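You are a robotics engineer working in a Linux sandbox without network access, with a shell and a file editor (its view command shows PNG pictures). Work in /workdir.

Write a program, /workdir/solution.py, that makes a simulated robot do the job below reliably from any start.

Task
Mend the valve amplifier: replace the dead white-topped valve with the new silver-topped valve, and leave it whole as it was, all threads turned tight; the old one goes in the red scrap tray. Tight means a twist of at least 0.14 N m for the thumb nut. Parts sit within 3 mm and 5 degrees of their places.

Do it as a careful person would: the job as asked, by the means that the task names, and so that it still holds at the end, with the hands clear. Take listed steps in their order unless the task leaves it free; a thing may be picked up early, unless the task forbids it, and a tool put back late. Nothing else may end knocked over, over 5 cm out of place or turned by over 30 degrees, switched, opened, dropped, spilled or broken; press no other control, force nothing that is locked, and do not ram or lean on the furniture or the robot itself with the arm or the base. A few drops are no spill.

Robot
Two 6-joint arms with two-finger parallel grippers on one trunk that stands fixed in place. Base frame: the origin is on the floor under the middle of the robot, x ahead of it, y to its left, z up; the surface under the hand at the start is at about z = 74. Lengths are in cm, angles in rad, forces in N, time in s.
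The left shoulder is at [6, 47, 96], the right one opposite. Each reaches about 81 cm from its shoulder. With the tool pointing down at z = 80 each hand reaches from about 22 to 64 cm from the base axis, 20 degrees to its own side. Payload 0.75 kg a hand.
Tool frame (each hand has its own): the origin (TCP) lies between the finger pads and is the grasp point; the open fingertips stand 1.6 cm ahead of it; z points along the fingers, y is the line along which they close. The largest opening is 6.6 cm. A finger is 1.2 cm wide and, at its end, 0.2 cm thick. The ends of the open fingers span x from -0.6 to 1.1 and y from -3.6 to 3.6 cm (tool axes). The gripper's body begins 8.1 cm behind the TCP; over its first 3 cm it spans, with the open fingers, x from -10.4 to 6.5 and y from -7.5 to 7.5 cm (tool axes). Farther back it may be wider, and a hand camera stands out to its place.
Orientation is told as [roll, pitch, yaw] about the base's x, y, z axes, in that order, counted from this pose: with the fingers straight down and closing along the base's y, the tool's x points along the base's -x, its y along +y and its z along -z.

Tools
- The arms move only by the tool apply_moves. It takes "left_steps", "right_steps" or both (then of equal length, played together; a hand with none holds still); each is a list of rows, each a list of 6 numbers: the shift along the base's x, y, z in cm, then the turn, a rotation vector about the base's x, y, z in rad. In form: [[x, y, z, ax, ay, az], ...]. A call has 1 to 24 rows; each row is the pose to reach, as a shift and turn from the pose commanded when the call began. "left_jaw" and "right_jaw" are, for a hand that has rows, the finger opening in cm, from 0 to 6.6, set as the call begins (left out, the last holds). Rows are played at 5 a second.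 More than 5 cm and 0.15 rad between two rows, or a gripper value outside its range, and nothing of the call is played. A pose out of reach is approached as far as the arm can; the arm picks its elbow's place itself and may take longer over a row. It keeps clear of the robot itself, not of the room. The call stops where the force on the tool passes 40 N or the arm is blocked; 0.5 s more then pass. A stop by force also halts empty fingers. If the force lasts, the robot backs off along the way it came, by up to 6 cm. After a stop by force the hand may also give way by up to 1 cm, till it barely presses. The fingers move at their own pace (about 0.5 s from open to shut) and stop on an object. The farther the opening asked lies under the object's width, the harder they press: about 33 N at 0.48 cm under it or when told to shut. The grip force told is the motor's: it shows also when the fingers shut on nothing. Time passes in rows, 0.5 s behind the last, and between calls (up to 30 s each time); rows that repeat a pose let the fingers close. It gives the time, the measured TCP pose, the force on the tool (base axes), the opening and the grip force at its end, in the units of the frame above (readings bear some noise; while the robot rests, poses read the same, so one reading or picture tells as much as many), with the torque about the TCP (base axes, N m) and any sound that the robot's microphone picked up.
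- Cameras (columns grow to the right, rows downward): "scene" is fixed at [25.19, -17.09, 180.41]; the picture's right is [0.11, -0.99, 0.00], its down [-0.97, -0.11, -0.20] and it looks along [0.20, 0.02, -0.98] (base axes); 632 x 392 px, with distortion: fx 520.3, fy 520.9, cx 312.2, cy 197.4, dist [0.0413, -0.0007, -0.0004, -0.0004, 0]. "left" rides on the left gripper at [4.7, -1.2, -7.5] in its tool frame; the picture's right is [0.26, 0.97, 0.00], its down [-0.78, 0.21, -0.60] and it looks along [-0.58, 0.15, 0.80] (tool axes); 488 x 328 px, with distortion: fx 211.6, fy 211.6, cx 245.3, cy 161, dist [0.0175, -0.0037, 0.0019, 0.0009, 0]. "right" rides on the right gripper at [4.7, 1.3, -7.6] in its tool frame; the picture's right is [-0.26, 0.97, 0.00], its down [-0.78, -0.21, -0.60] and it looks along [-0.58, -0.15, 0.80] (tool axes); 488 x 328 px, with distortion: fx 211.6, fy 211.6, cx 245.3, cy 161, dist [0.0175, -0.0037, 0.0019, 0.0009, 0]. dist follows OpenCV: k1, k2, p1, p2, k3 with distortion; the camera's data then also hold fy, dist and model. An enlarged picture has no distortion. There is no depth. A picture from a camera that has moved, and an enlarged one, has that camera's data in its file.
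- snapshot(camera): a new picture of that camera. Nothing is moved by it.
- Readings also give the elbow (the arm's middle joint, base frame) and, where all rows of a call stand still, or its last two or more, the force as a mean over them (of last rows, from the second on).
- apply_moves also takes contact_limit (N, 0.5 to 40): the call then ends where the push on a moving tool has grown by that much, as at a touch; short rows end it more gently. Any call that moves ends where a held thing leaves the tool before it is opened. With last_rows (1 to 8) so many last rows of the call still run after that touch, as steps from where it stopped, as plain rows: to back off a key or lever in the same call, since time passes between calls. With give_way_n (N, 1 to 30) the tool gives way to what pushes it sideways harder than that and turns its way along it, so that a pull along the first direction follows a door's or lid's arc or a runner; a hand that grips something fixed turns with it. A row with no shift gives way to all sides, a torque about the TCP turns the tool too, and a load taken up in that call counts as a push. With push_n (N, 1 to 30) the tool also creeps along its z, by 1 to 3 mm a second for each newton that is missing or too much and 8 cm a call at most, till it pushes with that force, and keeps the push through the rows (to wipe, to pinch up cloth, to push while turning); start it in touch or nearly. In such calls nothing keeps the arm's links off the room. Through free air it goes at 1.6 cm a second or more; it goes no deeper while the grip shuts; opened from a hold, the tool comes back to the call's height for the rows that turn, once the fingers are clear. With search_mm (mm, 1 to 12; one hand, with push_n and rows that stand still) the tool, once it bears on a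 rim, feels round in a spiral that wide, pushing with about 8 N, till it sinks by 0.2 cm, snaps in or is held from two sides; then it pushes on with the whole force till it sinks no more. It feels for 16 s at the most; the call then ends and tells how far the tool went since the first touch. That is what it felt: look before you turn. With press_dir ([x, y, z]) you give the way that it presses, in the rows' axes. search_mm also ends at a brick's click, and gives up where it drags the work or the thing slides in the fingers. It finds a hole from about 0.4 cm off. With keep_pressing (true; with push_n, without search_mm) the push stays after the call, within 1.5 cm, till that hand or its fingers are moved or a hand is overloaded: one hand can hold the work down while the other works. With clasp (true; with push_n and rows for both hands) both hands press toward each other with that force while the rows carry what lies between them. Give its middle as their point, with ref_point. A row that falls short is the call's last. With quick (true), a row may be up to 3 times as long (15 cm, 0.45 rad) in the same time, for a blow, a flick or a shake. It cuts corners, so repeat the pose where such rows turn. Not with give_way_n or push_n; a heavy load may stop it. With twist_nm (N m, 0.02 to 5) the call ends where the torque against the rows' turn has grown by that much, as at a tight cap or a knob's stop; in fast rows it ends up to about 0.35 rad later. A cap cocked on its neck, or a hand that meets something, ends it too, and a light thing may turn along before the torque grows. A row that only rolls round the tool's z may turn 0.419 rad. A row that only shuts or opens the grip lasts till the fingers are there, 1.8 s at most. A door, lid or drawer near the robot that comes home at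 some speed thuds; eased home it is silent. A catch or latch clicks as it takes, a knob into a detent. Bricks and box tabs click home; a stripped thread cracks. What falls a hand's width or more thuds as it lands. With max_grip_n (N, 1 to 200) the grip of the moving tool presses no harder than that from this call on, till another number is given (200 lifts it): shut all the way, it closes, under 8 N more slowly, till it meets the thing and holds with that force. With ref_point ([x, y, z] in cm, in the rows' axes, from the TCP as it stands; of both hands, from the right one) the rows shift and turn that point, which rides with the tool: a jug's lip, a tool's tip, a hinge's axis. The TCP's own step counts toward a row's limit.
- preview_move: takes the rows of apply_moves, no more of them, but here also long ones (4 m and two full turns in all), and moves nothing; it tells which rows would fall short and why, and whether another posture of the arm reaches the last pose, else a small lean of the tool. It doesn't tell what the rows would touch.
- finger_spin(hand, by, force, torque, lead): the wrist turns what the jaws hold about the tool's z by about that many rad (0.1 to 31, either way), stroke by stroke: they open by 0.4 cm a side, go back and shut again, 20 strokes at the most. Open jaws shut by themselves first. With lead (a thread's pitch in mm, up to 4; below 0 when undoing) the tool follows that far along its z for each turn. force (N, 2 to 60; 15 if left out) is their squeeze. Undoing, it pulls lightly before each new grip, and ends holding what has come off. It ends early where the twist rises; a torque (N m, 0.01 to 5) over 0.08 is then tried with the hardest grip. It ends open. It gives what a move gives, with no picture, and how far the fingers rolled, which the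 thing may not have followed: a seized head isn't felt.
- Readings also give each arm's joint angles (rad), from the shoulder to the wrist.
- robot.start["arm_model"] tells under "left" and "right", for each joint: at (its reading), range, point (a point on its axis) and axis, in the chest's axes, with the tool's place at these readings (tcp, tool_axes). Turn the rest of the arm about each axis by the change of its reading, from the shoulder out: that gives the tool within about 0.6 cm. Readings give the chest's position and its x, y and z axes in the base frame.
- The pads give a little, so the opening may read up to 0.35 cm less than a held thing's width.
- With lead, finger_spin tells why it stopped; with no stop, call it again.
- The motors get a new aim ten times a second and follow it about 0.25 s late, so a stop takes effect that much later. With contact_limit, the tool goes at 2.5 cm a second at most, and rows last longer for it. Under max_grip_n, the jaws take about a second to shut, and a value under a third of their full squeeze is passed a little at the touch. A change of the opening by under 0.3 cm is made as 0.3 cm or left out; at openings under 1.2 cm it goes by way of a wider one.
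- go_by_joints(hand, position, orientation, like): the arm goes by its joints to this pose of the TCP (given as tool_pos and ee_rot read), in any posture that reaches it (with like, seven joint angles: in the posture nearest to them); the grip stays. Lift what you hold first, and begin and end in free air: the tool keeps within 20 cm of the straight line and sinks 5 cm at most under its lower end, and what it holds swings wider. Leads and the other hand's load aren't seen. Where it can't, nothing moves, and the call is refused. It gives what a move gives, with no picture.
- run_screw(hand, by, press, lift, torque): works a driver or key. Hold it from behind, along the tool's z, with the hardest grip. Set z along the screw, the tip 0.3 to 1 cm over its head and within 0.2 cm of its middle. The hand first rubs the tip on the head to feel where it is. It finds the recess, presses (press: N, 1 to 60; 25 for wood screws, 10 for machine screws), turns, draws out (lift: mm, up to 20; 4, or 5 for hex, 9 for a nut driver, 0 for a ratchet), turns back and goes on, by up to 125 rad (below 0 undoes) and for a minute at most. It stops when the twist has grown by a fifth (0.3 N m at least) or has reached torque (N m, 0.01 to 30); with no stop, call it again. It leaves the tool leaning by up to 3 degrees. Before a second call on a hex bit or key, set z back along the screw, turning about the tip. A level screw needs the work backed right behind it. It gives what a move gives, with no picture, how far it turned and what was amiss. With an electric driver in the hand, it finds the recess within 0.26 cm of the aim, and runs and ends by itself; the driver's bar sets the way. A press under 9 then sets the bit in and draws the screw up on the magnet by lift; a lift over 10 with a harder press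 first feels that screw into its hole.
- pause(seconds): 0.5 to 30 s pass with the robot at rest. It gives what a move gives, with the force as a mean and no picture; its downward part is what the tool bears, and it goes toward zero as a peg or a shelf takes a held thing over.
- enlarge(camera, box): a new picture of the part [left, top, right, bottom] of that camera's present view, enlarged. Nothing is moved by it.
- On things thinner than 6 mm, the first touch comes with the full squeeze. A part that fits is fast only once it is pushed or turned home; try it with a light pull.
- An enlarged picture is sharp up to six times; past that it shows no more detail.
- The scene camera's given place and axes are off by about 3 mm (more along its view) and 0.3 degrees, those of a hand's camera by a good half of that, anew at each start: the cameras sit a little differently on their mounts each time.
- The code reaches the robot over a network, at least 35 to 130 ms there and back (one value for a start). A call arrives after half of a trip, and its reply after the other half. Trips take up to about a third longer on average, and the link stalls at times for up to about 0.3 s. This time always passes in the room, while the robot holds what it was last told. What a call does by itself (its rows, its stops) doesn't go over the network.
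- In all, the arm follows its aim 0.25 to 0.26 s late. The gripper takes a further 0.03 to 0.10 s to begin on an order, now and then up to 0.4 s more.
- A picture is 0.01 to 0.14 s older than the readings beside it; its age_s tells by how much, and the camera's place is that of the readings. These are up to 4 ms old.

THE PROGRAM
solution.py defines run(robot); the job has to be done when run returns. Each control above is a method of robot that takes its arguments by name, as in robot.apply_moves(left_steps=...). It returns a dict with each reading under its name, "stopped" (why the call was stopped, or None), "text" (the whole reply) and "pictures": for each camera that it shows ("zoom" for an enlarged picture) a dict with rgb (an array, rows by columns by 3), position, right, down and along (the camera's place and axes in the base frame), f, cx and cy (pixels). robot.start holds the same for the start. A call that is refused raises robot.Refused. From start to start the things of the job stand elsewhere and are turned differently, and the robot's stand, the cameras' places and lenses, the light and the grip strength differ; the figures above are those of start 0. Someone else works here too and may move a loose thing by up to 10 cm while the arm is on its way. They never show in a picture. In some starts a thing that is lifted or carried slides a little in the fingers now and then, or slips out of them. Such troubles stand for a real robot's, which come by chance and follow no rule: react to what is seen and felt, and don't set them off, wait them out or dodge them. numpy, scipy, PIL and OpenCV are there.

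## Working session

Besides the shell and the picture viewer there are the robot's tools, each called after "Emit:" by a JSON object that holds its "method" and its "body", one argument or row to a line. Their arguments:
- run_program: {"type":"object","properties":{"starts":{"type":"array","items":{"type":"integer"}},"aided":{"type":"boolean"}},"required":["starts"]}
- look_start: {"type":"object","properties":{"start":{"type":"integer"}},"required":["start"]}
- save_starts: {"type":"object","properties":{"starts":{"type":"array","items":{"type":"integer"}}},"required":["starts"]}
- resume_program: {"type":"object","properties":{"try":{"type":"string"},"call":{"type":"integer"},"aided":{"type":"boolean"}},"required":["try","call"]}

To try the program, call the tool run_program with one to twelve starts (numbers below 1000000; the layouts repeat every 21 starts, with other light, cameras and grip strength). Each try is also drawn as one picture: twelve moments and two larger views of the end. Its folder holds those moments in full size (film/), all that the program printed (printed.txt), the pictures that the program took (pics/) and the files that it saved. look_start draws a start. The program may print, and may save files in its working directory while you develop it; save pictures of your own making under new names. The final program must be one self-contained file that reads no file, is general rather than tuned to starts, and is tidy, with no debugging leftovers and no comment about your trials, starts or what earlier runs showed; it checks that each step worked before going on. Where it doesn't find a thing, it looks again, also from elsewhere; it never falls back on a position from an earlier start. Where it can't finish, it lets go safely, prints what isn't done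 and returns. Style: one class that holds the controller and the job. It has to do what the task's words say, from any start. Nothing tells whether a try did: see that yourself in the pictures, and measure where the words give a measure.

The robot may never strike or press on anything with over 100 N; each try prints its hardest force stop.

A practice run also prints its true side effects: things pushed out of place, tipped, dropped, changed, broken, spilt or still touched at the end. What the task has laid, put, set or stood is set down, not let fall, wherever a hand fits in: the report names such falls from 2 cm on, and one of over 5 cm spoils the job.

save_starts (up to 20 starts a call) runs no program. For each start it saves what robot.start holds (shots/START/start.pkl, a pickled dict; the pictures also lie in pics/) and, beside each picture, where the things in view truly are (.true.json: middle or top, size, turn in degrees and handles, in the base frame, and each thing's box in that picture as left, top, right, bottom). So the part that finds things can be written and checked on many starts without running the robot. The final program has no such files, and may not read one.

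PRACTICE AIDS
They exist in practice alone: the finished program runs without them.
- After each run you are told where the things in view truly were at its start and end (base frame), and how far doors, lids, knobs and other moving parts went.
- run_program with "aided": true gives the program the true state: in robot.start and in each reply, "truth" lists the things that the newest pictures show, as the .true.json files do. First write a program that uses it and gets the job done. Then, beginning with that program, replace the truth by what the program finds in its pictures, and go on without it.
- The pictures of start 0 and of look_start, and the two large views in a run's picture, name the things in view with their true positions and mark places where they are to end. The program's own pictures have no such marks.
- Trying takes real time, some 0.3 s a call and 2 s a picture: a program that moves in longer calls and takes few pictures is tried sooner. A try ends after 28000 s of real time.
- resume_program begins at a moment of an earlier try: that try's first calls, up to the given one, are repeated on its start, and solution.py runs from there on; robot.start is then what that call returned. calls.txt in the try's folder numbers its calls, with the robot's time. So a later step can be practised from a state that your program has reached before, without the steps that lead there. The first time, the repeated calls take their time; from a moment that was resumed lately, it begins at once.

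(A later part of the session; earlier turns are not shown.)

```bash
cd /workdir && cat src/d_vision.py
```

```text
# ------------------------------------------------------------------------------------------------ vision
# A view is an undistorted picture with its focal length f, its centre c, its colour cast and the camera's
# pose T. Screens are pairs of a shape and its pose that may hide what is looked for.

def camera_pose(picture):
    axes = np.c_[picture['right'], picture['down'], picture['along']]
    return pose(picture['position'], Rotation.from_matrix(axes).as_matrix())


def make_view(picture, T, cast):
    return Record(image=cv2.GaussianBlur(picture['rgb'].astype(np.float32), (0, 0), .7), f=picture['f'],
                  c=np.array([picture['cx'], picture['cy']]), T=T, cast=cast, maps={})


def project(view, points):
    return points[..., :2] / np.maximum(points[..., 2:], .5) * view.f + view.c


def in_sight(view, points, screens, margin=3):
    """Which points lie within the picture and behind no screen."""
    ahead = moved(inv(view.T), points)
    pixels = project(view, ahead)
    inside = (pixels > margin) & (pixels < np.array(view.image.shape[1::-1]) - 1 - margin)
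    seen = (ahead[:, 2] > 1) & inside.all(1)
    for body, T in screens:
        seen[seen] = ~hidden(body, moved(inv(T), points[seen]), moved(inv(T), view.T[:3, 3]), .02)
    return seen


def outline(body, T, view, screens=(), margin=3):
    """The edge samples of a shape that a view should show, with their pixels, normals and weights."""
    M = inv(view.T) @ T
    eye, E = inv(M)[:3, 3], body.edges
    point, tangent, first, second, radius = E[:, :3], E[:, 3:6], E[:, 6:9], E[:, 9:12], E[:, 12:13]
    sight, middle = unit(point - eye), unit(first + second)
    a, b, along = (first * sight).sum(1), (second * sight).sum(1), (tangent * sight).sum(1)
    side = ~first.any(1)
    rim, fold = side | (a * b < 0), (a < -.08) & (b < -.08) & (E[:, 13] > 0)
    out = unit(np.cross(tangent, sight))
    out *= np.where(side | ((out * middle).sum(1) > 0), 1, -1)[:, None]
    sine = np.clip(radius / norm(np.cross(point - eye, tangent), axis=1, keepdims=True), -.9, .9)
    out = out * np.sqrt(1 - sine ** 2) - sine * unit(sight - tangent * along[:, None])
    point = point + radius * np.where(rim[:, None], out, middle)
    keep = np.flatnonzero((rim | fold) & (np.abs(along) < .97))
    keep = keep[in_sight(view, moved(T, point[keep]), screens, margin)]
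    keep = keep[~hidden(body, point[keep], eye, -.03, E[keep, 15])]
    ahead = moved(M, point[keep])
    pixels = project(view, ahead)
    run = (project(view, ahead + .01 * tangent[keep] @ M[:3, :3].T) - pixels) / .01
    return Record(points=point[keep], pixels=pixels, normals=unit(run) @ [[0, 1], [-1, 0]],
                  weights=np.minimum(1, (norm(run, axis=1) * E[keep, 14] / 3) ** 2))


def crossings(view, edge, reach):
    """Where the three clearest edges cross each sample's normal, and how clear they are."""
    steps = np.arange(-reach - 2, reach + 3.)
    across = edge.normals[:, None, None] * steps[:, None]
    along = (edge.normals @ [[0, 1], [-1, 0]])[:, None, None] * np.array([-2, 0, 2])[:, None, None]
    pixels = (edge.pixels[:, None, None] + across + along).astype(np.float32).reshape(len(across), -1, 2)
    profile = cv2.remap(view.image, pixels, None, cv2.INTER_LINEAR, borderMode=cv2.BORDER_REPLICATE)
    profile = profile.reshape(len(across), 3, -1, 3).mean(1)
    slope = norm(profile[:, 2:] - profile[:, :-2], axis=2)
    a, b, c = slope[:, :-2], slope[:, 1:-1], slope[:, 2:]
    power = np.where((b >= a) & (b > c), b / (10 + .06 * norm(profile[:, 2:-2], axis=2)), 0)
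    place = steps[2:-2] + np.clip(.5 * (a - c) / np.minimum(a - 2 * b + c, -1e-6), -.5, .5)
    best = np.argsort(-power, axis=1)[:, :3]
    power = np.take_along_axis(power, best, 1)
    return np.take_along_axis(place, best, 1), np.where(power > .35, power ** 2 / (1 + power ** 2), 0)


def fit(body, guess, cov, views, screens=(), about=np.zeros(3), reaches=(6, 3), start=None):
    """Pull a shape onto the edges of some views. The score is the share of its outline that is found."""
    T, prior = guess if start is None else start, np.linalg.inv(cov)
    for reach in reaches:
        rows = []
        for view in views:
            edge, M = outline(body, T, view, screens), inv(view.T) @ T
            if len(edge.points):
                ahead = moved(M, edge.points)
                pull = np.c_[edge.normals, -(edge.normals * ahead[:, :2]).sum(1) / ahead[:, 2]]
                pull = pull * (view.f / ahead[:, 2:]) @ M[:3, :3]
                rows.append((np.c_[pull, np.cross(edge.points - about, pull)], edge.weights[:, None],
                             *crossings(view, edge, reach)))
        if not rows:
            return Record(T=T, cov=cov, score=0, support=0, surprise=0)
        J, weights, place, power = map(np.vstack, zip(*rows))
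        strayed, step = offset(T, guess, about), np.zeros(6)
        for blur in np.geomspace(reach * .6, max(.6, reach * .15), 8):
            match = power * np.exp(-.5 * ((place - (J @ step)[:, None]) / blur) ** 2)
            match *= weights / (match.sum(1, keepdims=True) + .08) / (4 * max(blur, 1) ** 2)
            information = J.T @ (J * match.sum(1, keepdims=True)) + prior
            step = np.linalg.solve(information, J.T @ (match * place).sum(1) - prior @ strayed)
        T = nudged(T, step, about)
    found = (weights * power * np.exp(-.5 * ((place - (J @ step)[:, None]) / 1.2) ** 2)).max(1).sum()
    strayed = offset(T, guess, about)
    return Record(T=T, cov=np.linalg.inv(information), score=found / (weights.sum() + 2), support=weights.sum(),
                  surprise=np.sqrt(strayed @ prior @ strayed))


def edge_maps(view, blur):
    """For twelve directions, how much nearer each pixel is to such an edge than its surroundings are."""
    if blur not in view.maps:
        image = cv2.GaussianBlur(view.image, (0, 0), .8)
        gx, gy = cv2.Sobel(image, cv2.CV_32F, 1, 0) / 4, cv2.Sobel(image, cv2.CV_32F, 0, 1) / 4
        xx, xy, yy = (gx * gx).sum(2), (gx * gy).sum(2), (gy * gy).sum(2)
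        power = (xx + yy) / (8 + .05 * norm(image, axis=2)) ** 2
        angle, maps = .5 * np.arctan2(2 * xy, xx - yy), []
        for k in range(12):
            near = (power / (1 + power) * np.cos(angle - k * np.pi / 12) ** 24).astype(np.float32)
            near = cv2.GaussianBlur(cv2.dilate(near, np.ones((blur | 1, blur | 1), np.uint8)), (0, 0), blur * .6)
            maps.append(np.pad(near - .7 * cv2.GaussianBlur(near, (0, 0), blur * 2.5), 1))
        view.maps[blur] = np.array(maps)
    return view.maps[blur]


def rate(view, edge, T, steps, about, blur):
    """How well an outline, nudged by each of many steps, lies on the view's edges."""
    pick = np.linspace(0, len(edge.points) - 1, min(200, len(edge.points))).astype(int)
    M, (height, width) = inv(view.T) @ T, view.image.shape[:2]
    turns = (M[:3, :3] @ Rotation.from_rotvec(steps[:, 3:]).as_matrix()).transpose(0, 2, 1)
    pixels = project(view, (edge.points[pick] - about) @ turns + moved(M, about + steps[:, :3])[:, None]) + 1.5
    angle = np.arctan2(edge.normals[pick, 1], edge.normals[pick, 0]) + (steps[:, 3:] @ M[2, :3])[:, None]
    values = edge_maps(view, blur)[np.round(angle * 12 / np.pi).astype(int) % 12,
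                                   np.clip(pixels[..., 1], 0, height + 1).astype(int),
                                   np.clip(pixels[..., 0], 0, width + 1).astype(int)]
    return values @ edge.weights[pick] / (edge.weights[pick].sum() + 2)


def match(body, guess, cov, view, screens=(), about=np.zeros(3), tries=1200):
    """Like fit, but from the best of many poses drawn round the guess, so as not to stick on a wrong edge."""
    edge, starts = outline(body, guess, view, screens, margin=-30), [guess]
    if len(edge.points) >= 12:
        spread, random = np.linalg.cholesky(cov).T, np.random.default_rng(0)
        draws = random.normal(size=(tries, 6)) * 1.3
        for blur, stride in zip((7, 7, 4, 4, 2, 2), .35 * .7 ** np.arange(6)):
            merit = rate(view, edge, guess, draws @ spread, about, blur) - .004 * (draws ** 2).sum(1)
            best = draws[np.argsort(-merit)[:50]]
            jitter = random.normal(size=(300, 6)) * random.uniform(.2, 1, (300, 1)) * stride
            draws = np.vstack([best, np.repeat(best, 6, axis=0) + jitter])
        starts += [nudged(guess, draw @ spread, about) for draw in best[[0, 10, 40]]]
    fits = [fit(body, guess, cov * 4, [view], screens, about, (5, 3), start) for start in starts]
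    return max(fits, key=lambda found: found.score - .005 * found.surprise ** 2)


def chroma(rgb):
    """The logarithms of red and blue over green."""
    logs = np.log(rgb + 10.)
    return logs[..., ::2] - logs[..., 1:2]


def colour_cast(rgb):
    """The chroma of a picture that shows mostly the grey table and the black fingers."""
    pixels = rgb.reshape(-1, 3)
    return np.median(chroma(pixels[pixels.sum(1) > pixels.sum(1).mean()]), axis=0)


def colours(view, points):
    pixels = np.round(project(view, moved(inv(view.T), points))).astype(int)
    return view.image[pixels[:, 1], pixels[:, 0]]


def tint(view, points, colour):
    """How much of a colour, or of darkness, a view shows at some points: up to 1, below 0 if far too much."""
    rgb = colours(view, points)
    if colour is None:
        return np.clip(1.6 - 2 * rgb.sum(1) / np.percentile(view.image[::4, ::4].sum(2), 70), 0, 1)
    colour = np.array(colour) / np.dot(colour, colour)
    along, across = ((chroma(rgb) - view.cast) @ np.c_[colour, colour @ [[0, 1], [-1, 0]]]).T
    hue = np.exp(-(across / (.35 * np.maximum(along, .6))) ** 2)
    return np.clip(along, 0, 1) * hue - 2 * np.clip(along - 2.3, 0, 1)


def blemish(sort, T, rest, view, screens):
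    """What comes off a thing's score where its colour is lacking: on its upper face, or all over a dark one."""
    face = moved(T @ inv(rest), square(.5 * sort.size, .1 * sort.size) + sort.level * EZ)
    points = face if sort.colour else moved(T, .2 * sort.middle + .8 * sort.points[:, :3])
    share = tint(view, points[in_sight(view, points, screens)], sort.colour).sum() / len(points)
    return float(share <= .2) if sort.colour else max(-.1, .5 - share)


def doubt(T, shifts, turns):
    """A covariance for a part at T, in its own axes, from spreads along and about the outer axes."""
    axes = np.kron(np.eye(2), T[:3, :3])
    return axes.T @ np.diag(np.r_[shifts, turns] ** 2) @ axes


def is_round(sort, T):
    """Whether a thing in this pose looks the same from all sides."""
    return not sort.folds and abs(T[2, 2]) > .99


def settled(T, sort, rest, height):
    """The nearest pose in which a thing rests in a given way on a level surface."""
    R = T[:3, :3] @ rest[:3, :3].T
    flat = pose(height * EZ) @ turned(np.arctan2(R[1, 0] - R[0, 1], R[0, 0] + R[1, 1])) @ rest
    return shifted(flat, (moved(T, sort.middle) - moved(flat, sort.middle)) * [1, 1, 0])


def match_along(sort, found, cov, view, screens):
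    """The fit found for a long thing, or a clearly better one along its length, where its sides look the same."""
    length = EY if sort.folds else EZ
    wide = cov + np.diag(np.r_[4 * length, 0, 0, 0])
    fits = [match(sort.shape, found.T @ pose(far * length), wide, view, screens, sort.middle) for far in (-7, -3, 3, 7)]
    better = [other for other in fits if other.score > found.score + .08 and other.support > .6 * found.support]
    return max(better, key=lambda other: other.score, default=found)


def patches(sort, view, screens, centre, radius, floor=shape([])):
    """Where, within a square on the table or on a floor, a view shows a thing's colour; the clearest first."""
    step = max(.3, sort.size / 4)
    grid = on_top(floor, square(radius, step) + [centre[0], centre[1], 0]) + sort.level * EZ
    seen, heat = in_sight(view, grid, screens), np.zeros(len(grid), np.float32)
    heat[seen] = tint(view, grid[seen], sort.colour)
    heat = cv2.GaussianBlur(heat.reshape(round(len(grid) ** .5), -1), (0, 0), .6 * sort.size / step)
    peaks = np.flatnonzero((heat == cv2.dilate(heat, np.ones((9, 9), np.uint8))) & (heat > .2))
    return grid[peaks[np.argsort(grid[peaks, 2] - 3 * heat.flat[peaks])]]


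def recognise(sort, view, screens, patch, slack=1):
    """The best fit of a thing that rests at a patch; slack widens its height and tilt."""
    offsets, fits = square(max(1.2 * sort.size, .6 * sort.span), .15 * sort.size), []
    blur = int(np.clip(.2 * sort.size * view.f / norm(view.T[:3, 3] - patch), 2, 7))
    for rest in sort.rests:
        period, rated = .1 if is_round(sort, rest) else 2 * np.pi / max(1, sort.folds), []
        for yaw in np.arange(-period / 2, period / 2, np.pi / 18):
            T = pose(patch - sort.level * EZ) @ turned(yaw) @ rest
            edge = outline(sort.shape, T, view, screens)
            if len(edge.points) >= 12:
                merit = rate(view, edge, T, np.c_[offsets @ T[:3, :3], 0 * offsets], np.zeros(3), blur)
                rated.append((merit.max(), shifted(T, offsets[merit.argmax()])))
        starts = [T for _, T in sorted(rated, key=lambda item: -item[0])]
        for T in starts[:3] + [T for T in starts if T[:3, 2] @ starts[0][:3, 2] < .5][:1]:
            swing = .001 if is_round(sort, T) else .08
            cov = doubt(T, [.2 * sort.size, .2 * sort.size, .2 * slack], [.006 * slack, .006 * slack, swing])
            fits.append(match(sort.shape, T, cov, view, screens, sort.middle, tries=600))
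            fits[-1].rest = rest
    return max(fits, key=lambda found: (found.score - .25) * found.support ** .5, default=Record(score=0, support=0))
```

```bash
cd /workdir && cat src/e_control.py
```

```text
# ------------------------------------------------------------------------------------------------- robot
# A Kalman filter holds, for each arm, its joints' zero errors, their bending under weight, its shoulder's
# place and what is left over in the present posture, and last the amplifier's place and heading.

TABLE, BODY_X, COLUMN, NEAR_X, FAR_X = 74 * EZ, 12, 13, 24, 63
PLINTH = shape(solid([-20, -70, 0], [17.6, 70, 84.8]))
ARM_DOUBT = np.array([.012, .025, .03, .03, .04, .03, 0, .015, .015, .02, .03, 0, .4, .4, .3])
POSTURE_DOUBT = np.array([.003, .004, .005, .008, .008, .01])
COMPLIANCE = np.array([11, 3, 3, 13, 13, 0]) * 1e-5
ROLL, HOVER, OVER = np.eye(6)[5], .6, pose(9.7 * EZ, rot(np.pi * EY))
STROKE, THREAD, LEAD, TIGHT, TOUCH = 2.88, 38., .0127, .14, 12


class Trouble(Exception):
    """A step did not go as it should."""


class Mender:
    def __init__(self, robot):
        self.robot, self.now = robot, robot.start
        self.state = np.zeros(46)
        self.cov = np.diag(np.r_[ARM_DOUBT, POSTURE_DOUBT, ARM_DOUBT, POSTURE_DOUBT, np.zeros(4)] ** 2)
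        self.right, self.left = self.new_hand('right', 1), self.new_hand('left', -1)
        self.hands = self.right, self.left
        self.things, self.dead = {}, None
        self.add('cage', CAGE, pose(DECK_Z * EZ))
        self.add('retainer', RETAINER, pose(RETAINER_Z * EZ))
        for name, side in ('right', -1), ('left', 1):
            self.add(name + ' nut', NUT, pose([0, side * NUT_Y, NUT_Z]))
            self.add(name + ' cap', CAP, pose([0, side * CAP_Y, CAP_Z]))
            self.add(name + ' valve', VALVE, pose([0, side * VALVE_Y, SOCKET_Z]))
        for name, sort in ('block', BLOCK), ('tray', TRAY), ('new valve', VALVE):
            self.add(name, sort)

    def add(self, name, sort, seat=None):
        """A thing has a pose T, which is None while it is held or missing; then last tells where it was.

        Of a nut, screwed tells by what angle it is on its thread.
        """
        self.things[name] = Record(name=name, sort=sort, seat=seat, T=seat, fitted=seat is not None, last=None,
                                   unrest=.04, screwed=THREAD)

    def holder(self, thing):
        return next((hand for hand in self.hands if hand.held is thing), None)

    def by_top(self, thing):
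        """Whether a thing is a valve that is held from above."""
        return thing.sort is VALVE and self.right.held is thing and tilt(self.right.grip) > 2.6

    def new_hand(self, name, side):
        picture = self.now['pictures'][name]
        read = pose(self.now[name + '_tool_pos'],
                    Rotation.from_euler('xyz', self.now[name + '_ee_rot']).as_matrix() @ DOWN)
        return Record(name=name, side=side, slot=0 if side > 0 else 21,
                      shoulder=SHOULDER * [1, side, 1] + self.now['chest position'],
                      mount=inv(read) @ camera_pose(picture), f=picture['f'], cast=colour_cast(picture['rgb']),
                      c=np.array([picture['cx'], picture['cy']]), size=np.array(picture['rgb'].shape[1::-1]),
                      command=None, way=np.zeros(6), adrift=True, held=None, taken=None, grip=None, balked=[])

    # ------------------------------------------------------------------------------- where the hands are

    def joints(self, hand):
        return np.delete(self.now[hand.name + '_joint angles'], 2)

    def width(self, hand):
        return self.now[hand.name + '_grip_width']

    def bench(self, state=None):
        """The bench frame in the robot's base frame."""
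        state = self.state if state is None else state
        return pose(TABLE + state[42:45]) @ turned(state[45])

    def errors(self, hand, q, state):
        """An arm's shoulder in the bench frame, and how far its joints truly are from their readings q."""
        own = state[hand.slot:hand.slot + 21]
        return (inv(self.bench(state)) @ pose(hand.shoulder + own[12:15]),
                own[:6] + own[6:12] * burden(q, hand.side) + own[15:])

    def where(self, hand, q=None, state=None):
        """The tool's true pose in the bench frame."""
        q = self.joints(hand) if q is None else q
        shoulder, bend = self.errors(hand, q, self.state if state is None else state)
        return shoulder @ forward(q + bend, hand.side)[0]

    def solve(self, hand, goal):
        """The joint readings with which the tool is truly at goal."""
        q = self.joints(hand)
        for _ in range(3):
            shoulder, bend = self.errors(hand, q, self.state)
            q = inverse(inv(shoulder) @ goal, hand.side, LOWEST[2] + .02 + bend[2]) - bend
        return q

    def forget_posture(self, hand, turn):
        """Let the errors that belong to one posture fade, after the joints have turned so far."""
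        keep, fresh, span = np.ones(46), np.zeros(46), slice(hand.slot + 15, hand.slot + 21)
        keep[span], fresh[span] = np.exp(-turn / .5), POSTURE_DOUBT ** 2
        self.state = self.state * keep
        self.cov = self.cov * np.outer(keep, keep) + np.diag(fresh * (1 - keep ** 2))

    # -------------------------------------------------------------------------------------------- moving

    def act(self, control, **arguments):
        before = [self.joints(hand) for hand in self.hands]
        self.now = getattr(self.robot, control)(**arguments)
        for hand, q in zip(self.hands, before):
            self.forget_posture(hand, norm(self.joints(hand) - q))
            if self.now['stopped']:
                self.lose_command(hand)

    def lose_command(self, hand):
        """After a stop the commanded poses of both hands are the measured ones."""
        hand.command, hand.way, hand.adrift = self.joints(hand), np.zeros(6), True

    def eased(self, hand):
        """The command with which an arm stays as it is; aimed past its friction, it would creep on."""
        if not (hand.adrift or hand.way.any()):
            return hand.command
        q, hand.way = self.joints(hand), np.zeros(6)
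        return q + lag(q, hand.side, 0)

    def anchor(self, hand):
        """Command the pose that a hand is in, so that later rows count from a known command."""
        command = self.eased(hand)
        T = forward(command, hand.side)[0]
        self.act('go_by_joints', hand=hand.name, position=list(T[:3, 3] + hand.shoulder),
                 orientation=list(Rotation.from_matrix(T[:3, :3] @ DOWN).as_euler('xyz')),
                 like=list(np.insert(command, 2, 0)))
        if not self.now['stopped']:
            hand.command, hand.adrift = command, False

    def play(self, hand, commands, jaw=None):
        """Send joint commands as rows, split where they are too long."""
        rows, last = [], hand.command
        for command in commands:
            step = gap(forward(command, hand.side)[0], forward(last, hand.side)[0])
            rolls_only = np.allclose(command[:5], last[:5])
            parts = abs(command[5] - last[5]) / .4 if rolls_only else max(norm(step[:3]) / 4.5, norm(step[3:]) / .135)
            rows += list(np.linspace(last, command, int(parts) + 2)[1:])
            last = command
        options = {} if jaw is None else {hand.name + '_jaw': jaw}
        for first in range(0, len(rows), 24):
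            batch, origin = rows[first:first + 24], forward(hand.command, hand.side)[0]
            options[hand.name + '_steps'] = [list(gap(forward(row, hand.side)[0], origin)) for row in batch]
            self.act('apply_moves', **options)
            hand.command = batch[-1]
            if self.now['stopped'] or 'out of reach' in self.now['text']:
                self.lose_command(hand)
                if self.now['stopped'] or np.abs(hand.command - batch[-1]).max() > .1:
                    raise Trouble(f'the {hand.name} arm was stopped ({self.now["stopped"] or "out of reach"})')

    def follow(self, hand, path, jaw=None):
        """Take the joints along a path of readings, allowing for weight and friction."""
        commands, last = [], self.joints(hand)
        for q in path:
            moving = np.abs(q - last) > .0012
            hand.way, last = np.where(moving, np.sign(q - last), hand.way), np.where(moving, q, last)
            commands.append(q + lag(q, hand.side, hand.way))
        self.play(hand, commands, jaw)

    def inch(self, hand, change, rows=2):
        """Turn some joints a little, while friction keeps the others exactly where they are."""
        q, moving = self.joints(hand), np.abs(change) > .0008
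        way = np.where(moving, np.sign(change), hand.way)
        command = hand.command + lag(q, hand.side, way) - lag(q, hand.side, hand.way)
        hand.way = way
        self.play(hand, np.linspace(command, command + change * moving, rows + 1)[1:])

    def straight(self, hand, start, goal, pace):
        step = gap(goal, start)
        count = int(max(norm(step[:3]) / pace, norm(step[3:]) / min(.11, .06 * pace))) + 1
        return [self.solve(hand, shifted(start, step * (k + 1) / count)) for k in range(count)]

    def glide(self, hand, goal, pace=1.):
        """Move in a straight line, by pace cm a row."""
        path = self.straight(hand, self.where(hand), goal, pace)
        if not (within_range(path, .07) and np.abs(np.diff([self.joints(hand)] + path, axis=0)).max() < 1):
            raise Trouble(f'the {hand.name} arm cannot go straight there')
        self.follow(hand, path)

    def rise(self, hand, height, pace=1.5):
        self.glide(hand, shifted(self.where(hand), height * EZ), pace)

    def set_jaw(self, hand, opening):
        self.play(hand, [self.eased(hand)] * 2, jaw=opening)

    def roll(self, hand, angle):
        """Turn the last joint by an angle."""
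        self.play(hand, [hand.command + ROLL * angle])

    # ------------------------------------------------------------------------------------------ planning

    def scene(self, without=None, small=True):
        """The shape of all that is known to stand on the bench, or of all but the small round parts."""
        return shape(CHASSIS + [piece for thing in self.things.values()
                                if thing.T is not None and thing is not without and (small or thing.sort.folds)
                                for piece in placed(thing.sort.shape.pieces, thing.T)])

    def other_hand(self, hand):
        other = self.left if hand is self.right else self.right
        body = [solid(*corners)[0] for corners in HAND_BOXES]
        return placed(finger_solids(self.width(other)) + body, self.where(other))

    def clearance(self, points, T, scene):
        """The room to spare round some points of a hand at T; there is none at the robot's own body."""
        spots, room = moved(T, points[:, :3]), points[:, 3]
        under, based = (spots[:, 2] - room).min() + .3, moved(self.bench(), spots)
        column = np.hypot(based[:, 0] - SHOULDER[0], np.abs(based[:, 1]) + SHOULDER[1]).min()
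        if under < 0 or based[:, 0].min() < BODY_X or column < COLUMN or distance(PLINTH, based).min() < 0:
            return -1
        return min(under, (distance(scene, spots) - room).min())

    def swings(self, hand, start, goal):
        """Paths of the joints between two poses: with the tool going straight, and with each joint turning evenly."""
        first, last = self.joints(hand) if start is None else self.solve(hand, start), self.solve(hand, goal)
        ends = [self.where(hand, q)[:3, 3] for q in (first, last)]
        arc = np.linspace(first, last, int(max(norm(ends[1] - ends[0]) / 3, np.abs(last - first).max() / .12)) + 2)
        yield [pose(place, self.where(hand, q)[:3, :3]) for place, q in zip(np.linspace(*ends, len(arc)), arc)], arc
        yield [self.where(hand, q) for q in arc], arc

    def travel(self, hand, goal, jaw=None):
        """Go to a pose by a short way over whatever stands in between, and with a load by the lowest one.

        If the other hand is close by to begin with, it is enough to get no closer.
        """
        if hand.adrift:
            self.anchor(hand)
        jaw = None if hand.held else jaw
        here, points = self.where(hand), hand_points(max(self.width(hand), jaw or 0))
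        scene, other = self.scene(), shape(self.other_hand(hand))
        if hand.held:
            load = hand.held.sort.points
            points = np.vstack([points, np.c_[moved(hand.grip, load[:, :3]), load[:, 3]]])

        def apart(T):
            return (distance(other, moved(T, points[:, :3])) - points[:, 3]).min()

        least = min(1.4, apart(here) - .3)
        rises = (np.arange(0, max(1, 35 - T[2, 3]), 2.5) for T in (here, goal))
        heights, care = np.array([here[2, 3], goal[2, 3]]), 3 * bool(hand.held)
        for first, last in sorted(product(*rises), key=lambda rise: norm(rise) + care * max(heights + rise)):
            up, over = shifted(here, first * EZ), shifted(goal, last * EZ)
            for poses, arc in self.swings(hand, up if first else None, over):
                if all(self.clearance(points, T, scene) > 1.4 and apart(T) > least for T in poses):
                    swing = [self.solve(hand, T) for T in poses[1:]]
                    path = self.straight(hand, here, up, 2.5) * bool(first) + swing
                    path += (swing[-1:] + self.straight(hand, over, goal, 2)) * bool(last)
                    if within_range(path, .07) and np.abs(swing - arc[1:]).max() < .6:
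                        return self.follow(hand, path, jaw=jaw)
        hand.balked.append(goal)
        raise Trouble(f'the {hand.name} arm has no free way')

    def effort(self, hand, T, opening, scene, lift=0., askew=.02):
        """How awkward it is to work at T and to go straight up from there; infinite if it cannot be done.

        Poses in which the hand has already had trouble count as awkward, so that it tries another way.
        """
        points, ahead = hand_points(opening), moved(self.bench() @ T, HAND_BODY)[:, 0]
        if ahead.min() < BODY_X + 2 or self.clearance(points, T, scene) < 0:
            return np.inf
        path = [self.solve(hand, shifted(T, height * EZ)) for height in (0, lift, lift + 4)]
        if not within_range(path, .04) or np.abs(path[2] - path[0]).max() > 1:
            return np.inf
        poses = [self.where(hand, q) for q in path]
        leaning = max(norm(gap(P, T)[3:]) for P in poses[:2])
        room = -1 if leaning > askew else min(self.clearance(points, P, scene) for P in poses)
        margins = (HIGHEST - path[0])[[1, 2, 4]]
        cramped = max(0, .8 - room) + np.maximum([.1, .3, .1] - margins, 0) @ [20, 4, 20] + .1 * abs(path[0][5])
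        troubles = sum(norm(gap(T, P) * [1, 1, .2, 12, 12, 12]) < 3 for P in hand.balked)
        return np.inf if room < 0 else 20 * leaning + cramped + .3 * max(0, ahead.max() - FAR_X) + 1.5 * troubles

    def plan(self, thing, grips, goals, hands):
        """The easiest hand, grip and goal for a thing, of grips and goals given with their own costs.

        A round thing arrives turned about its axis as suits the grip. Where the fingers reach below a thing,
        it is let go a little above its goal.
        """
        sort, scene, best = thing.sort, self.scene(without=thing), Record(cost=np.inf)

        def effort(hand, T, grip, give):
            short = lacking(T @ grip, sort.opening) * bool(give)
            return np.inf if short > give else short + self.effort(
                hand, shifted(T @ grip, short * EZ), sort.opening, scene, sort.guided * (T[2, 3] > 2), sort.askew)

        holder, goals = self.holder(thing), ranked(goals)
        takes = [(cost + 3 * (hand is self.left), hand, grip) for hand in hands for cost, grip in grips]
        if holder:
            takes = [(0, holder, inv(holder.grip)) for _, grip in grips if abs(tilt(grip) - tilt(holder.grip)) < .3][:1]
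        for so_far, hand, grip in ranked(takes):
            if not holder and so_far < best.cost:
                so_far += effort(hand, thing.T, grip, 0)
            spin = turned(0 if sort.folds else wrapped(np.arctan2(grip[0, 1], grip[1, 1]), np.pi))
            for cost, goal in takewhile(lambda goal: so_far + goal[0] < best.cost - .1, goals):
                cost += so_far + effort(hand, goal @ spin, grip, 1)
                if cost < best.cost:
                    best = Record(cost=cost, hand=hand, grip=grip, goal=goal @ spin)
        return best

    def parking(self, thing, spot):
        """Free places on the table for a thing, each with a cost for lying off a spot or its mirror image.

        A long part stays the way round that it is on the amplifier, and may have to go farther for room.
        """
        sort, scene, places = thing.sort, self.scene(without=thing), []
        radius, yaws = (20, [0]) if sort.folds else (8, headings(8))
        for step, side, yaw in product(square(radius, 4), (1, -1), yaws):
            T = pose(([*spot, 0] + step) * [1, side, 1]) @ turned(yaw) @ sort.rests[0]
            points = moved(T, sort.points[:, :3])
            if distance(scene, points).min() > 3 and moved(self.bench(), points)[:, 0].min() > NEAR_X:
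                places.append((.3 * norm(step) + (side < 0), T))
        return places

    def in_front(self, x, y, z, yaw=0., lean=0.):
        """A pose of the tool given in the robot's base frame, leaning the way that its camera looks."""
        return inv(self.bench()) @ pose([x, y, z]) @ grip_pose(0, yaw, -lean)

    def stand_by(self, hand):
        self.travel(hand, self.in_front(27, -40 * hand.side, 104, .3 * hand.side), jaw=6.6)
```

```bash
cd /workdir && cat src/f_sensing.py
```

```text
    # -------------------------------------------------------------------------------------------- seeing

    def look(self, hand, focus=None, radius=None):
        """A view from a hand's camera: all of it, or enlarged to a ball round a point."""
        T, corners = self.where(hand) @ hand.mount, np.r_[0, 0, hand.size]
        if focus is not None:
            ahead = moved(inv(T), focus)
            half = np.clip(radius * hand.f / max(ahead[2], 1) / hand.size[1], 1 / 12, 1 / 2) * hand.size
            middle = np.clip(project(hand, ahead), half, hand.size - half)
            corners = np.r_[middle - half, middle + half]
        reply = self.robot.enlarge(camera=hand.name, box=[round(corner) for corner in corners])
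        return make_view(reply['pictures']['zoom'], T, hand.cast)

    def screens(self, hand, held=True):
        """What of the robot, and of its load, may hide things from a hand's camera."""
        T = self.where(hand)
        screens = [(shape(finger_solids(self.width(hand))), T), (shape(self.other_hand(hand)), pose()),
                   (PLINTH, inv(self.bench()))]
        return screens + [(hand.held.sort.shape, T @ hand.grip)] if held and hand.held else screens

    def calibrate(self, hand):
        """Find where the camera sits on the hand, from the fingers in its picture."""
        T = self.where(hand)
        view = self.look(hand, moved(T, EZ), 3.5)
        cov = np.diag([.17, .17, .17, .002, .002, .002]) ** 2
        found = match(finger_edges(self.width(hand)), T, cov, view, about=hand.mount[:3, 3])
        if found.score > .5:
            hand.mount = inv(found.T) @ view.T
        return found

    def locate(self, hand, views, slack=1.):
        """Learn where a hand is from how the amplifier and the block show in its views."""
        believed, origin = self.where(hand), np.zeros(3)

        def apparent(state):
            return offset(believed @ inv(self.where(hand, state=state)), pose(), origin)

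        self.cov[42:, 42:] += np.diag([.01, .01, 0, .0007]) ** 2
        H = np.array([apparent(self.state + 1e-4 * change) / 1e-4 for change in np.eye(46)]).T
        S = H @ self.cov @ H.T + np.diag([.03, .03, .03, .001, .001, .001]) ** 2
        pieces, screens = list(CHASSIS), self.screens(hand)
        for thing in self.things.values():
            if thing.T is not None and (thing.fitted or thing.sort is BLOCK):
                pieces += placed(thing.sort.shape.pieces, thing.T)
            elif thing.T is not None:
                screens.append((thing.sort.shape, thing.T))
        body = shape(pieces)
        found = match(body, pose(), S * slack ** 2, views[0], screens)
        if len(views) > 1:
            found = fit(body, pose(), 4 * S * slack ** 2, views, screens, start=found.T)
        found.good = found.score > .4 + 4 / max(found.support, 1)
        if found.good:
            gain = self.cov @ H.T @ np.linalg.inv(S)
            after = np.linalg.inv(np.linalg.inv(found.cov) + np.linalg.inv(S) * (1 - .25 / slack ** 2))
            self.cov = self.cov - gain @ (S - after) @ gain.T
            for _ in range(3):
                remaining = self.where(hand) @ inv(believed) @ found.T
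                self.state = self.state + gain @ offset(remaining, pose(), origin)
        for view in views:
            view.T = self.where(hand) @ hand.mount
        return found

    def inspect(self, hand, views):
        """Measure how the held part sits in the fingers: about as it was taken, unless it has clearly slid."""
        sort, T, fingers = hand.held.sort, self.where(hand), self.screens(hand, held=False)
        pad, fits = moved(inv(hand.taken), PAD), []
        for shifts, pitch in ([.12, .025, .08], .015), ([.5, .025, .9], .12):
            cov = doubt(hand.taken, shifts, [.005, pitch, .005])
            found = match(sort.shape, T @ hand.taken, cov, views[-1], fingers, pad, tries=600)
            fits.append(fit(sort.shape, T @ hand.taken, 4 * cov, views, fingers, pad, (3, 3), found.T))
        slid = fits[1].score > fits[0].score + .07
        found = fits[int(slid)]
        found.good = found.score > .35
        if found.good:
            hand.grip = inv(T) @ found.T
            hand.taken = hand.grip if slid else hand.taken
        return found

    def sight(self, hand, focus=None, radius=3., slack=1.):
        """Look, all round and closely at a point, and learn where the hand and what it holds are."""
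        views = [self.look(hand)] + ([] if focus is None else [self.look(hand, focus, radius)])
        self.locate(hand, views, slack)
        if hand.held:
            self.inspect(hand, views)
        return views

    def spot(self, hand, thing, view, spread=.35, height=None):
        """Measure a thing that should be near its known place. One that rests on something keeps its height."""
        sort, screens = thing.sort, self.screens(hand) + [(self.scene(without=thing), pose())]
        height = thing.unrest if height is None else height
        swing = .001 if is_round(sort, thing.T) else spread / min(6, 2 * sort.span)
        cov = doubt(thing.T, [spread, spread, height], [height / 10, height / 10, swing])
        found = match(sort.shape, thing.T, cov, view, screens, sort.middle, tries=600)
        good = found.score > .85 * sort.clear
        if good and sort.span > 3 and not (thing.fitted or is_round(sort, thing.T)):
            found = match_along(sort, found, cov, view, screens)
        found.good = good
        if good and not thing.fitted:
            step = np.r_[moved(found.T, sort.middle) - moved(thing.T, sort.middle), gap(found.T, thing.T)[3:]]
            axes = np.kron(np.eye(2), thing.T[:3, :3].T)
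            thing.T = nudged(thing.T, axes @ (step * [1, 1, 0, 0, 0, 1]), sort.middle) if height < .1 else found.T
        return found

    def confirm(self, hand, thing, spread):
        """See that a thing is at its place, and give the close view."""
        view = self.sight(hand, moved(thing.T, thing.sort.middle), thing.sort.span + 1.5)[1]
        if not self.spot(hand, thing, view, spread).good:
            self.lose(thing, thing.T)
        return view

    def seek(self, hand, thing, view, centre, radius, best):
        """Look closely at the patches of a thing's colour that a view shows within a square, and within reach.

        Gives the best sighting so far. A thing that has been lost may lie on top of another, or lean on it.
        """
        sort, screens = thing.sort, self.screens(hand) + [(self.scene(without=thing), pose())]
        floor = self.scene(without=thing, small=False) if radius < 20 else shape([])
        spots = patches(sort, view, screens, centre, radius, floor)
        ahead = moved(self.bench(), spots)[:, 0]
        for patch in spots[(ahead > NEAR_X - 6) & (ahead < FAR_X + 3)][:4]:
            close = self.look(hand, patch, 1.7 * sort.span + 1)
            found = recognise(sort, close, screens, patch)
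            if found.support > 30:
                score, T, unrest = found.score, settled(found.T, sort, found.rest, patch[2] - sort.level), .04
                if thing.last is not None and sort.span > 3:
                    cov = doubt(T, [.8, .8, 1.2], [.15, .15, .1])
                    free = match(sort.shape, T, cov, close, screens, sort.middle, tries=4000)
                    if free.score > score + .08:
                        score, T, unrest = free.score, free.T, .4
                score -= blemish(sort, T, found.rest, close, screens)
                if score > best.score:
                    best = Record(score=score, T=T, unrest=unrest)
            if best.score > sort.clear + max(.15, sort.wary):
                break
        return best

    def seek_seated(self, hand, thing):
        """See whether a thing that was lost over a seat has dropped back onto it."""
        sort, block = thing.sort, self.things['block']
        seats = [thing.seat] + [block.T @ pose(BLOCK_Z * EZ)] * (sort is VALVE) if block.T is not None else [thing.seat]
        for seat in seats:
            if seat is not None and thing.last is not None and norm(thing.last[:2] - seat[:2, 3]) < 4:
                thing.T = shifted(seat, .4 * sort.entry * EZ)
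                view = self.look(hand, moved(seat, sort.middle), sort.span + 2)
                found = self.spot(hand, thing, view, .15, .5)
                if sort is CAGE:
                    found.score += .1 - blemish(sort, found.T, pose(), view, self.screens(hand))
                if found.score > sort.clear and found.support > 25 and norm((found.T - seat)[:2, 3]) < 1:
                    thing.T, thing.fitted = shifted(seat, (found.T - seat)[2, 3] * EZ), seat is thing.seat
                    return True
                thing.T = None
        return False

    def lookouts(self, hand):
        """Poses from which a hand's camera sees the table in front of the robot."""
        stands = (33, 14, 0, .12), (33, 14, 0, -.15), (35, 36, 0, -.15), (35, 36, 0, .15), (31, 14, np.pi, 0)
        return [self.in_front(x, -y * hand.side, 108, yaw, lean) for x, y, yaw, lean in stands]

    def find_amplifier(self, hand):
        for k in range(len(self.lookouts(hand))):
            self.travel(hand, self.lookouts(hand)[k], jaw=6.6)
            view, screens = self.look(hand), self.screens(hand)
            bench = self.bench()
            for patch in patches(AMPLIFIER, view, screens, view.T[:2, 3] + [20, 0], 36)[:3]:
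                found, kept = recognise(AMPLIFIER, view, screens, patch, slack=7), (self.state.copy(), self.cov.copy())
                if found.score > .4 and found.support > 50:
                    T = bench @ found.T
                    self.state[42:] = T[0, 3], T[1, 3], 0, np.arctan2(T[1, 0], T[0, 0])
                    self.cov[42:, 42:] = np.diag([3, 3, .5, .1]) ** 2
                    if self.locate(hand, [self.look(hand)]).score > .62:
                        return
                    self.state, self.cov = kept
        raise Trouble('the amplifier was not found')

    def recall(self, thing):
        """Look for a thing if it is missing, first with the hand on the side where it was."""
        if thing.T is None and not self.holder(thing):
            leftward = thing.sort is TRAY if thing.last is None else moved(self.bench(), thing.last)[1] > 5
            if not any(self.find(self.use(hand), thing) for hand in self.hands[::-1 if leftward else 1]):
                raise Trouble(f'the {thing.name} was not found')
            if thing.sort is CAGE and not thing.fitted:
                self.find_top(thing)

    def find(self, hand, thing):
        """Look for a thing: round where it was last, then from one lookout after another."""
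        middle = moved(inv(self.bench()), [42, -20 * hand.side, 74])
        places = [(lookout, middle, 30) for lookout in self.lookouts(hand)]
        if thing.last is not None:
            x, y, _ = moved(self.bench(), thing.last)
            height = 105 if thing.sort is CAGE else 98
            above = [self.in_front(np.clip(x, 30, 50), y, height, yaw) for yaw in (0, np.pi, 2, -2)]
            places = [(T, thing.last, 16) for T in above if within_range(self.solve(hand, T))] + places
        best = Record(score=thing.sort.clear, T=None, unrest=thing.unrest)
        for lookout, centre, radius in [(None, *places[0][1:])] + places:
            with suppress(Trouble):
                if lookout is not None:
                    self.travel(hand, lookout, jaw=6.6)
                view = self.sight(hand)[0]
                if self.seek_seated(hand, thing):
                    return True
                best = self.seek(hand, thing, view, centre, radius, best)
            if best.score > thing.sort.clear + thing.sort.wary:
                break
        thing.T, thing.unrest = best.T, best.unrest
        return thing.T is not None

    def peeks(self, cage):
        """Poses from which a camera looks aslant at what may be the cage's top, each with a cost."""
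        scene, slants = self.scene(), (.55, -.55, .8, -.8, 1.1, -1.1)
        for flip, slant, far, hand, yaw in product((pose(), OVER), slants, (29, 22), self.hands, headings(12)):
            face, out = moved(cage.T @ flip, 9.7 * EZ), (cage.T @ flip)[:3, :3] @ rot(slant * EY)[:, 2]
            R = rot(yaw * EZ) @ DOWN
            lean = np.cross(out, R @ rot(-.46 * EY)[:, 2])
            if out[2] > .75 and norm(lean) < .5:
                T = pose(face + far * out, rot(lean) @ R) @ pose(-hand.mount[:3, 3])
                cost = self.effort(hand, T, 6.6, scene) + 3 * norm(lean) + 2 * (hand is self.left)
                if cost < np.inf:
                    yield cost, hand, flip, 1.2 * np.sign(slant), T

    def find_top(self, cage):
        """Tell which side of the cage is its top: that is plain, while its bars show through the open bottom."""
        for _, hand, flip, near, T in ranked(self.peeks(cage))[:4]:
            self.travel(self.use(hand), T, jaw=6.6)
            view = self.confirm(hand, cage, 1)
            face = moved(cage.T @ flip, np.linspace([near, -7, 9.7], [near, 7, 9.7], 71))
            seen = in_sight(view, face, self.screens(hand) + [(self.scene(without=cage), pose())])
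            if seen.mean() > .5:
                light = colours(view, face[seen]).sum(1)
                barred = np.median(np.abs(light[2:] - light[:-2])) > .15 * light.mean()
                cage.T = cage.T @ flip @ OVER if barred else cage.T @ flip
                return
        if tilt(cage.T) > .5:
            self.lose(cage, cage.T)
```

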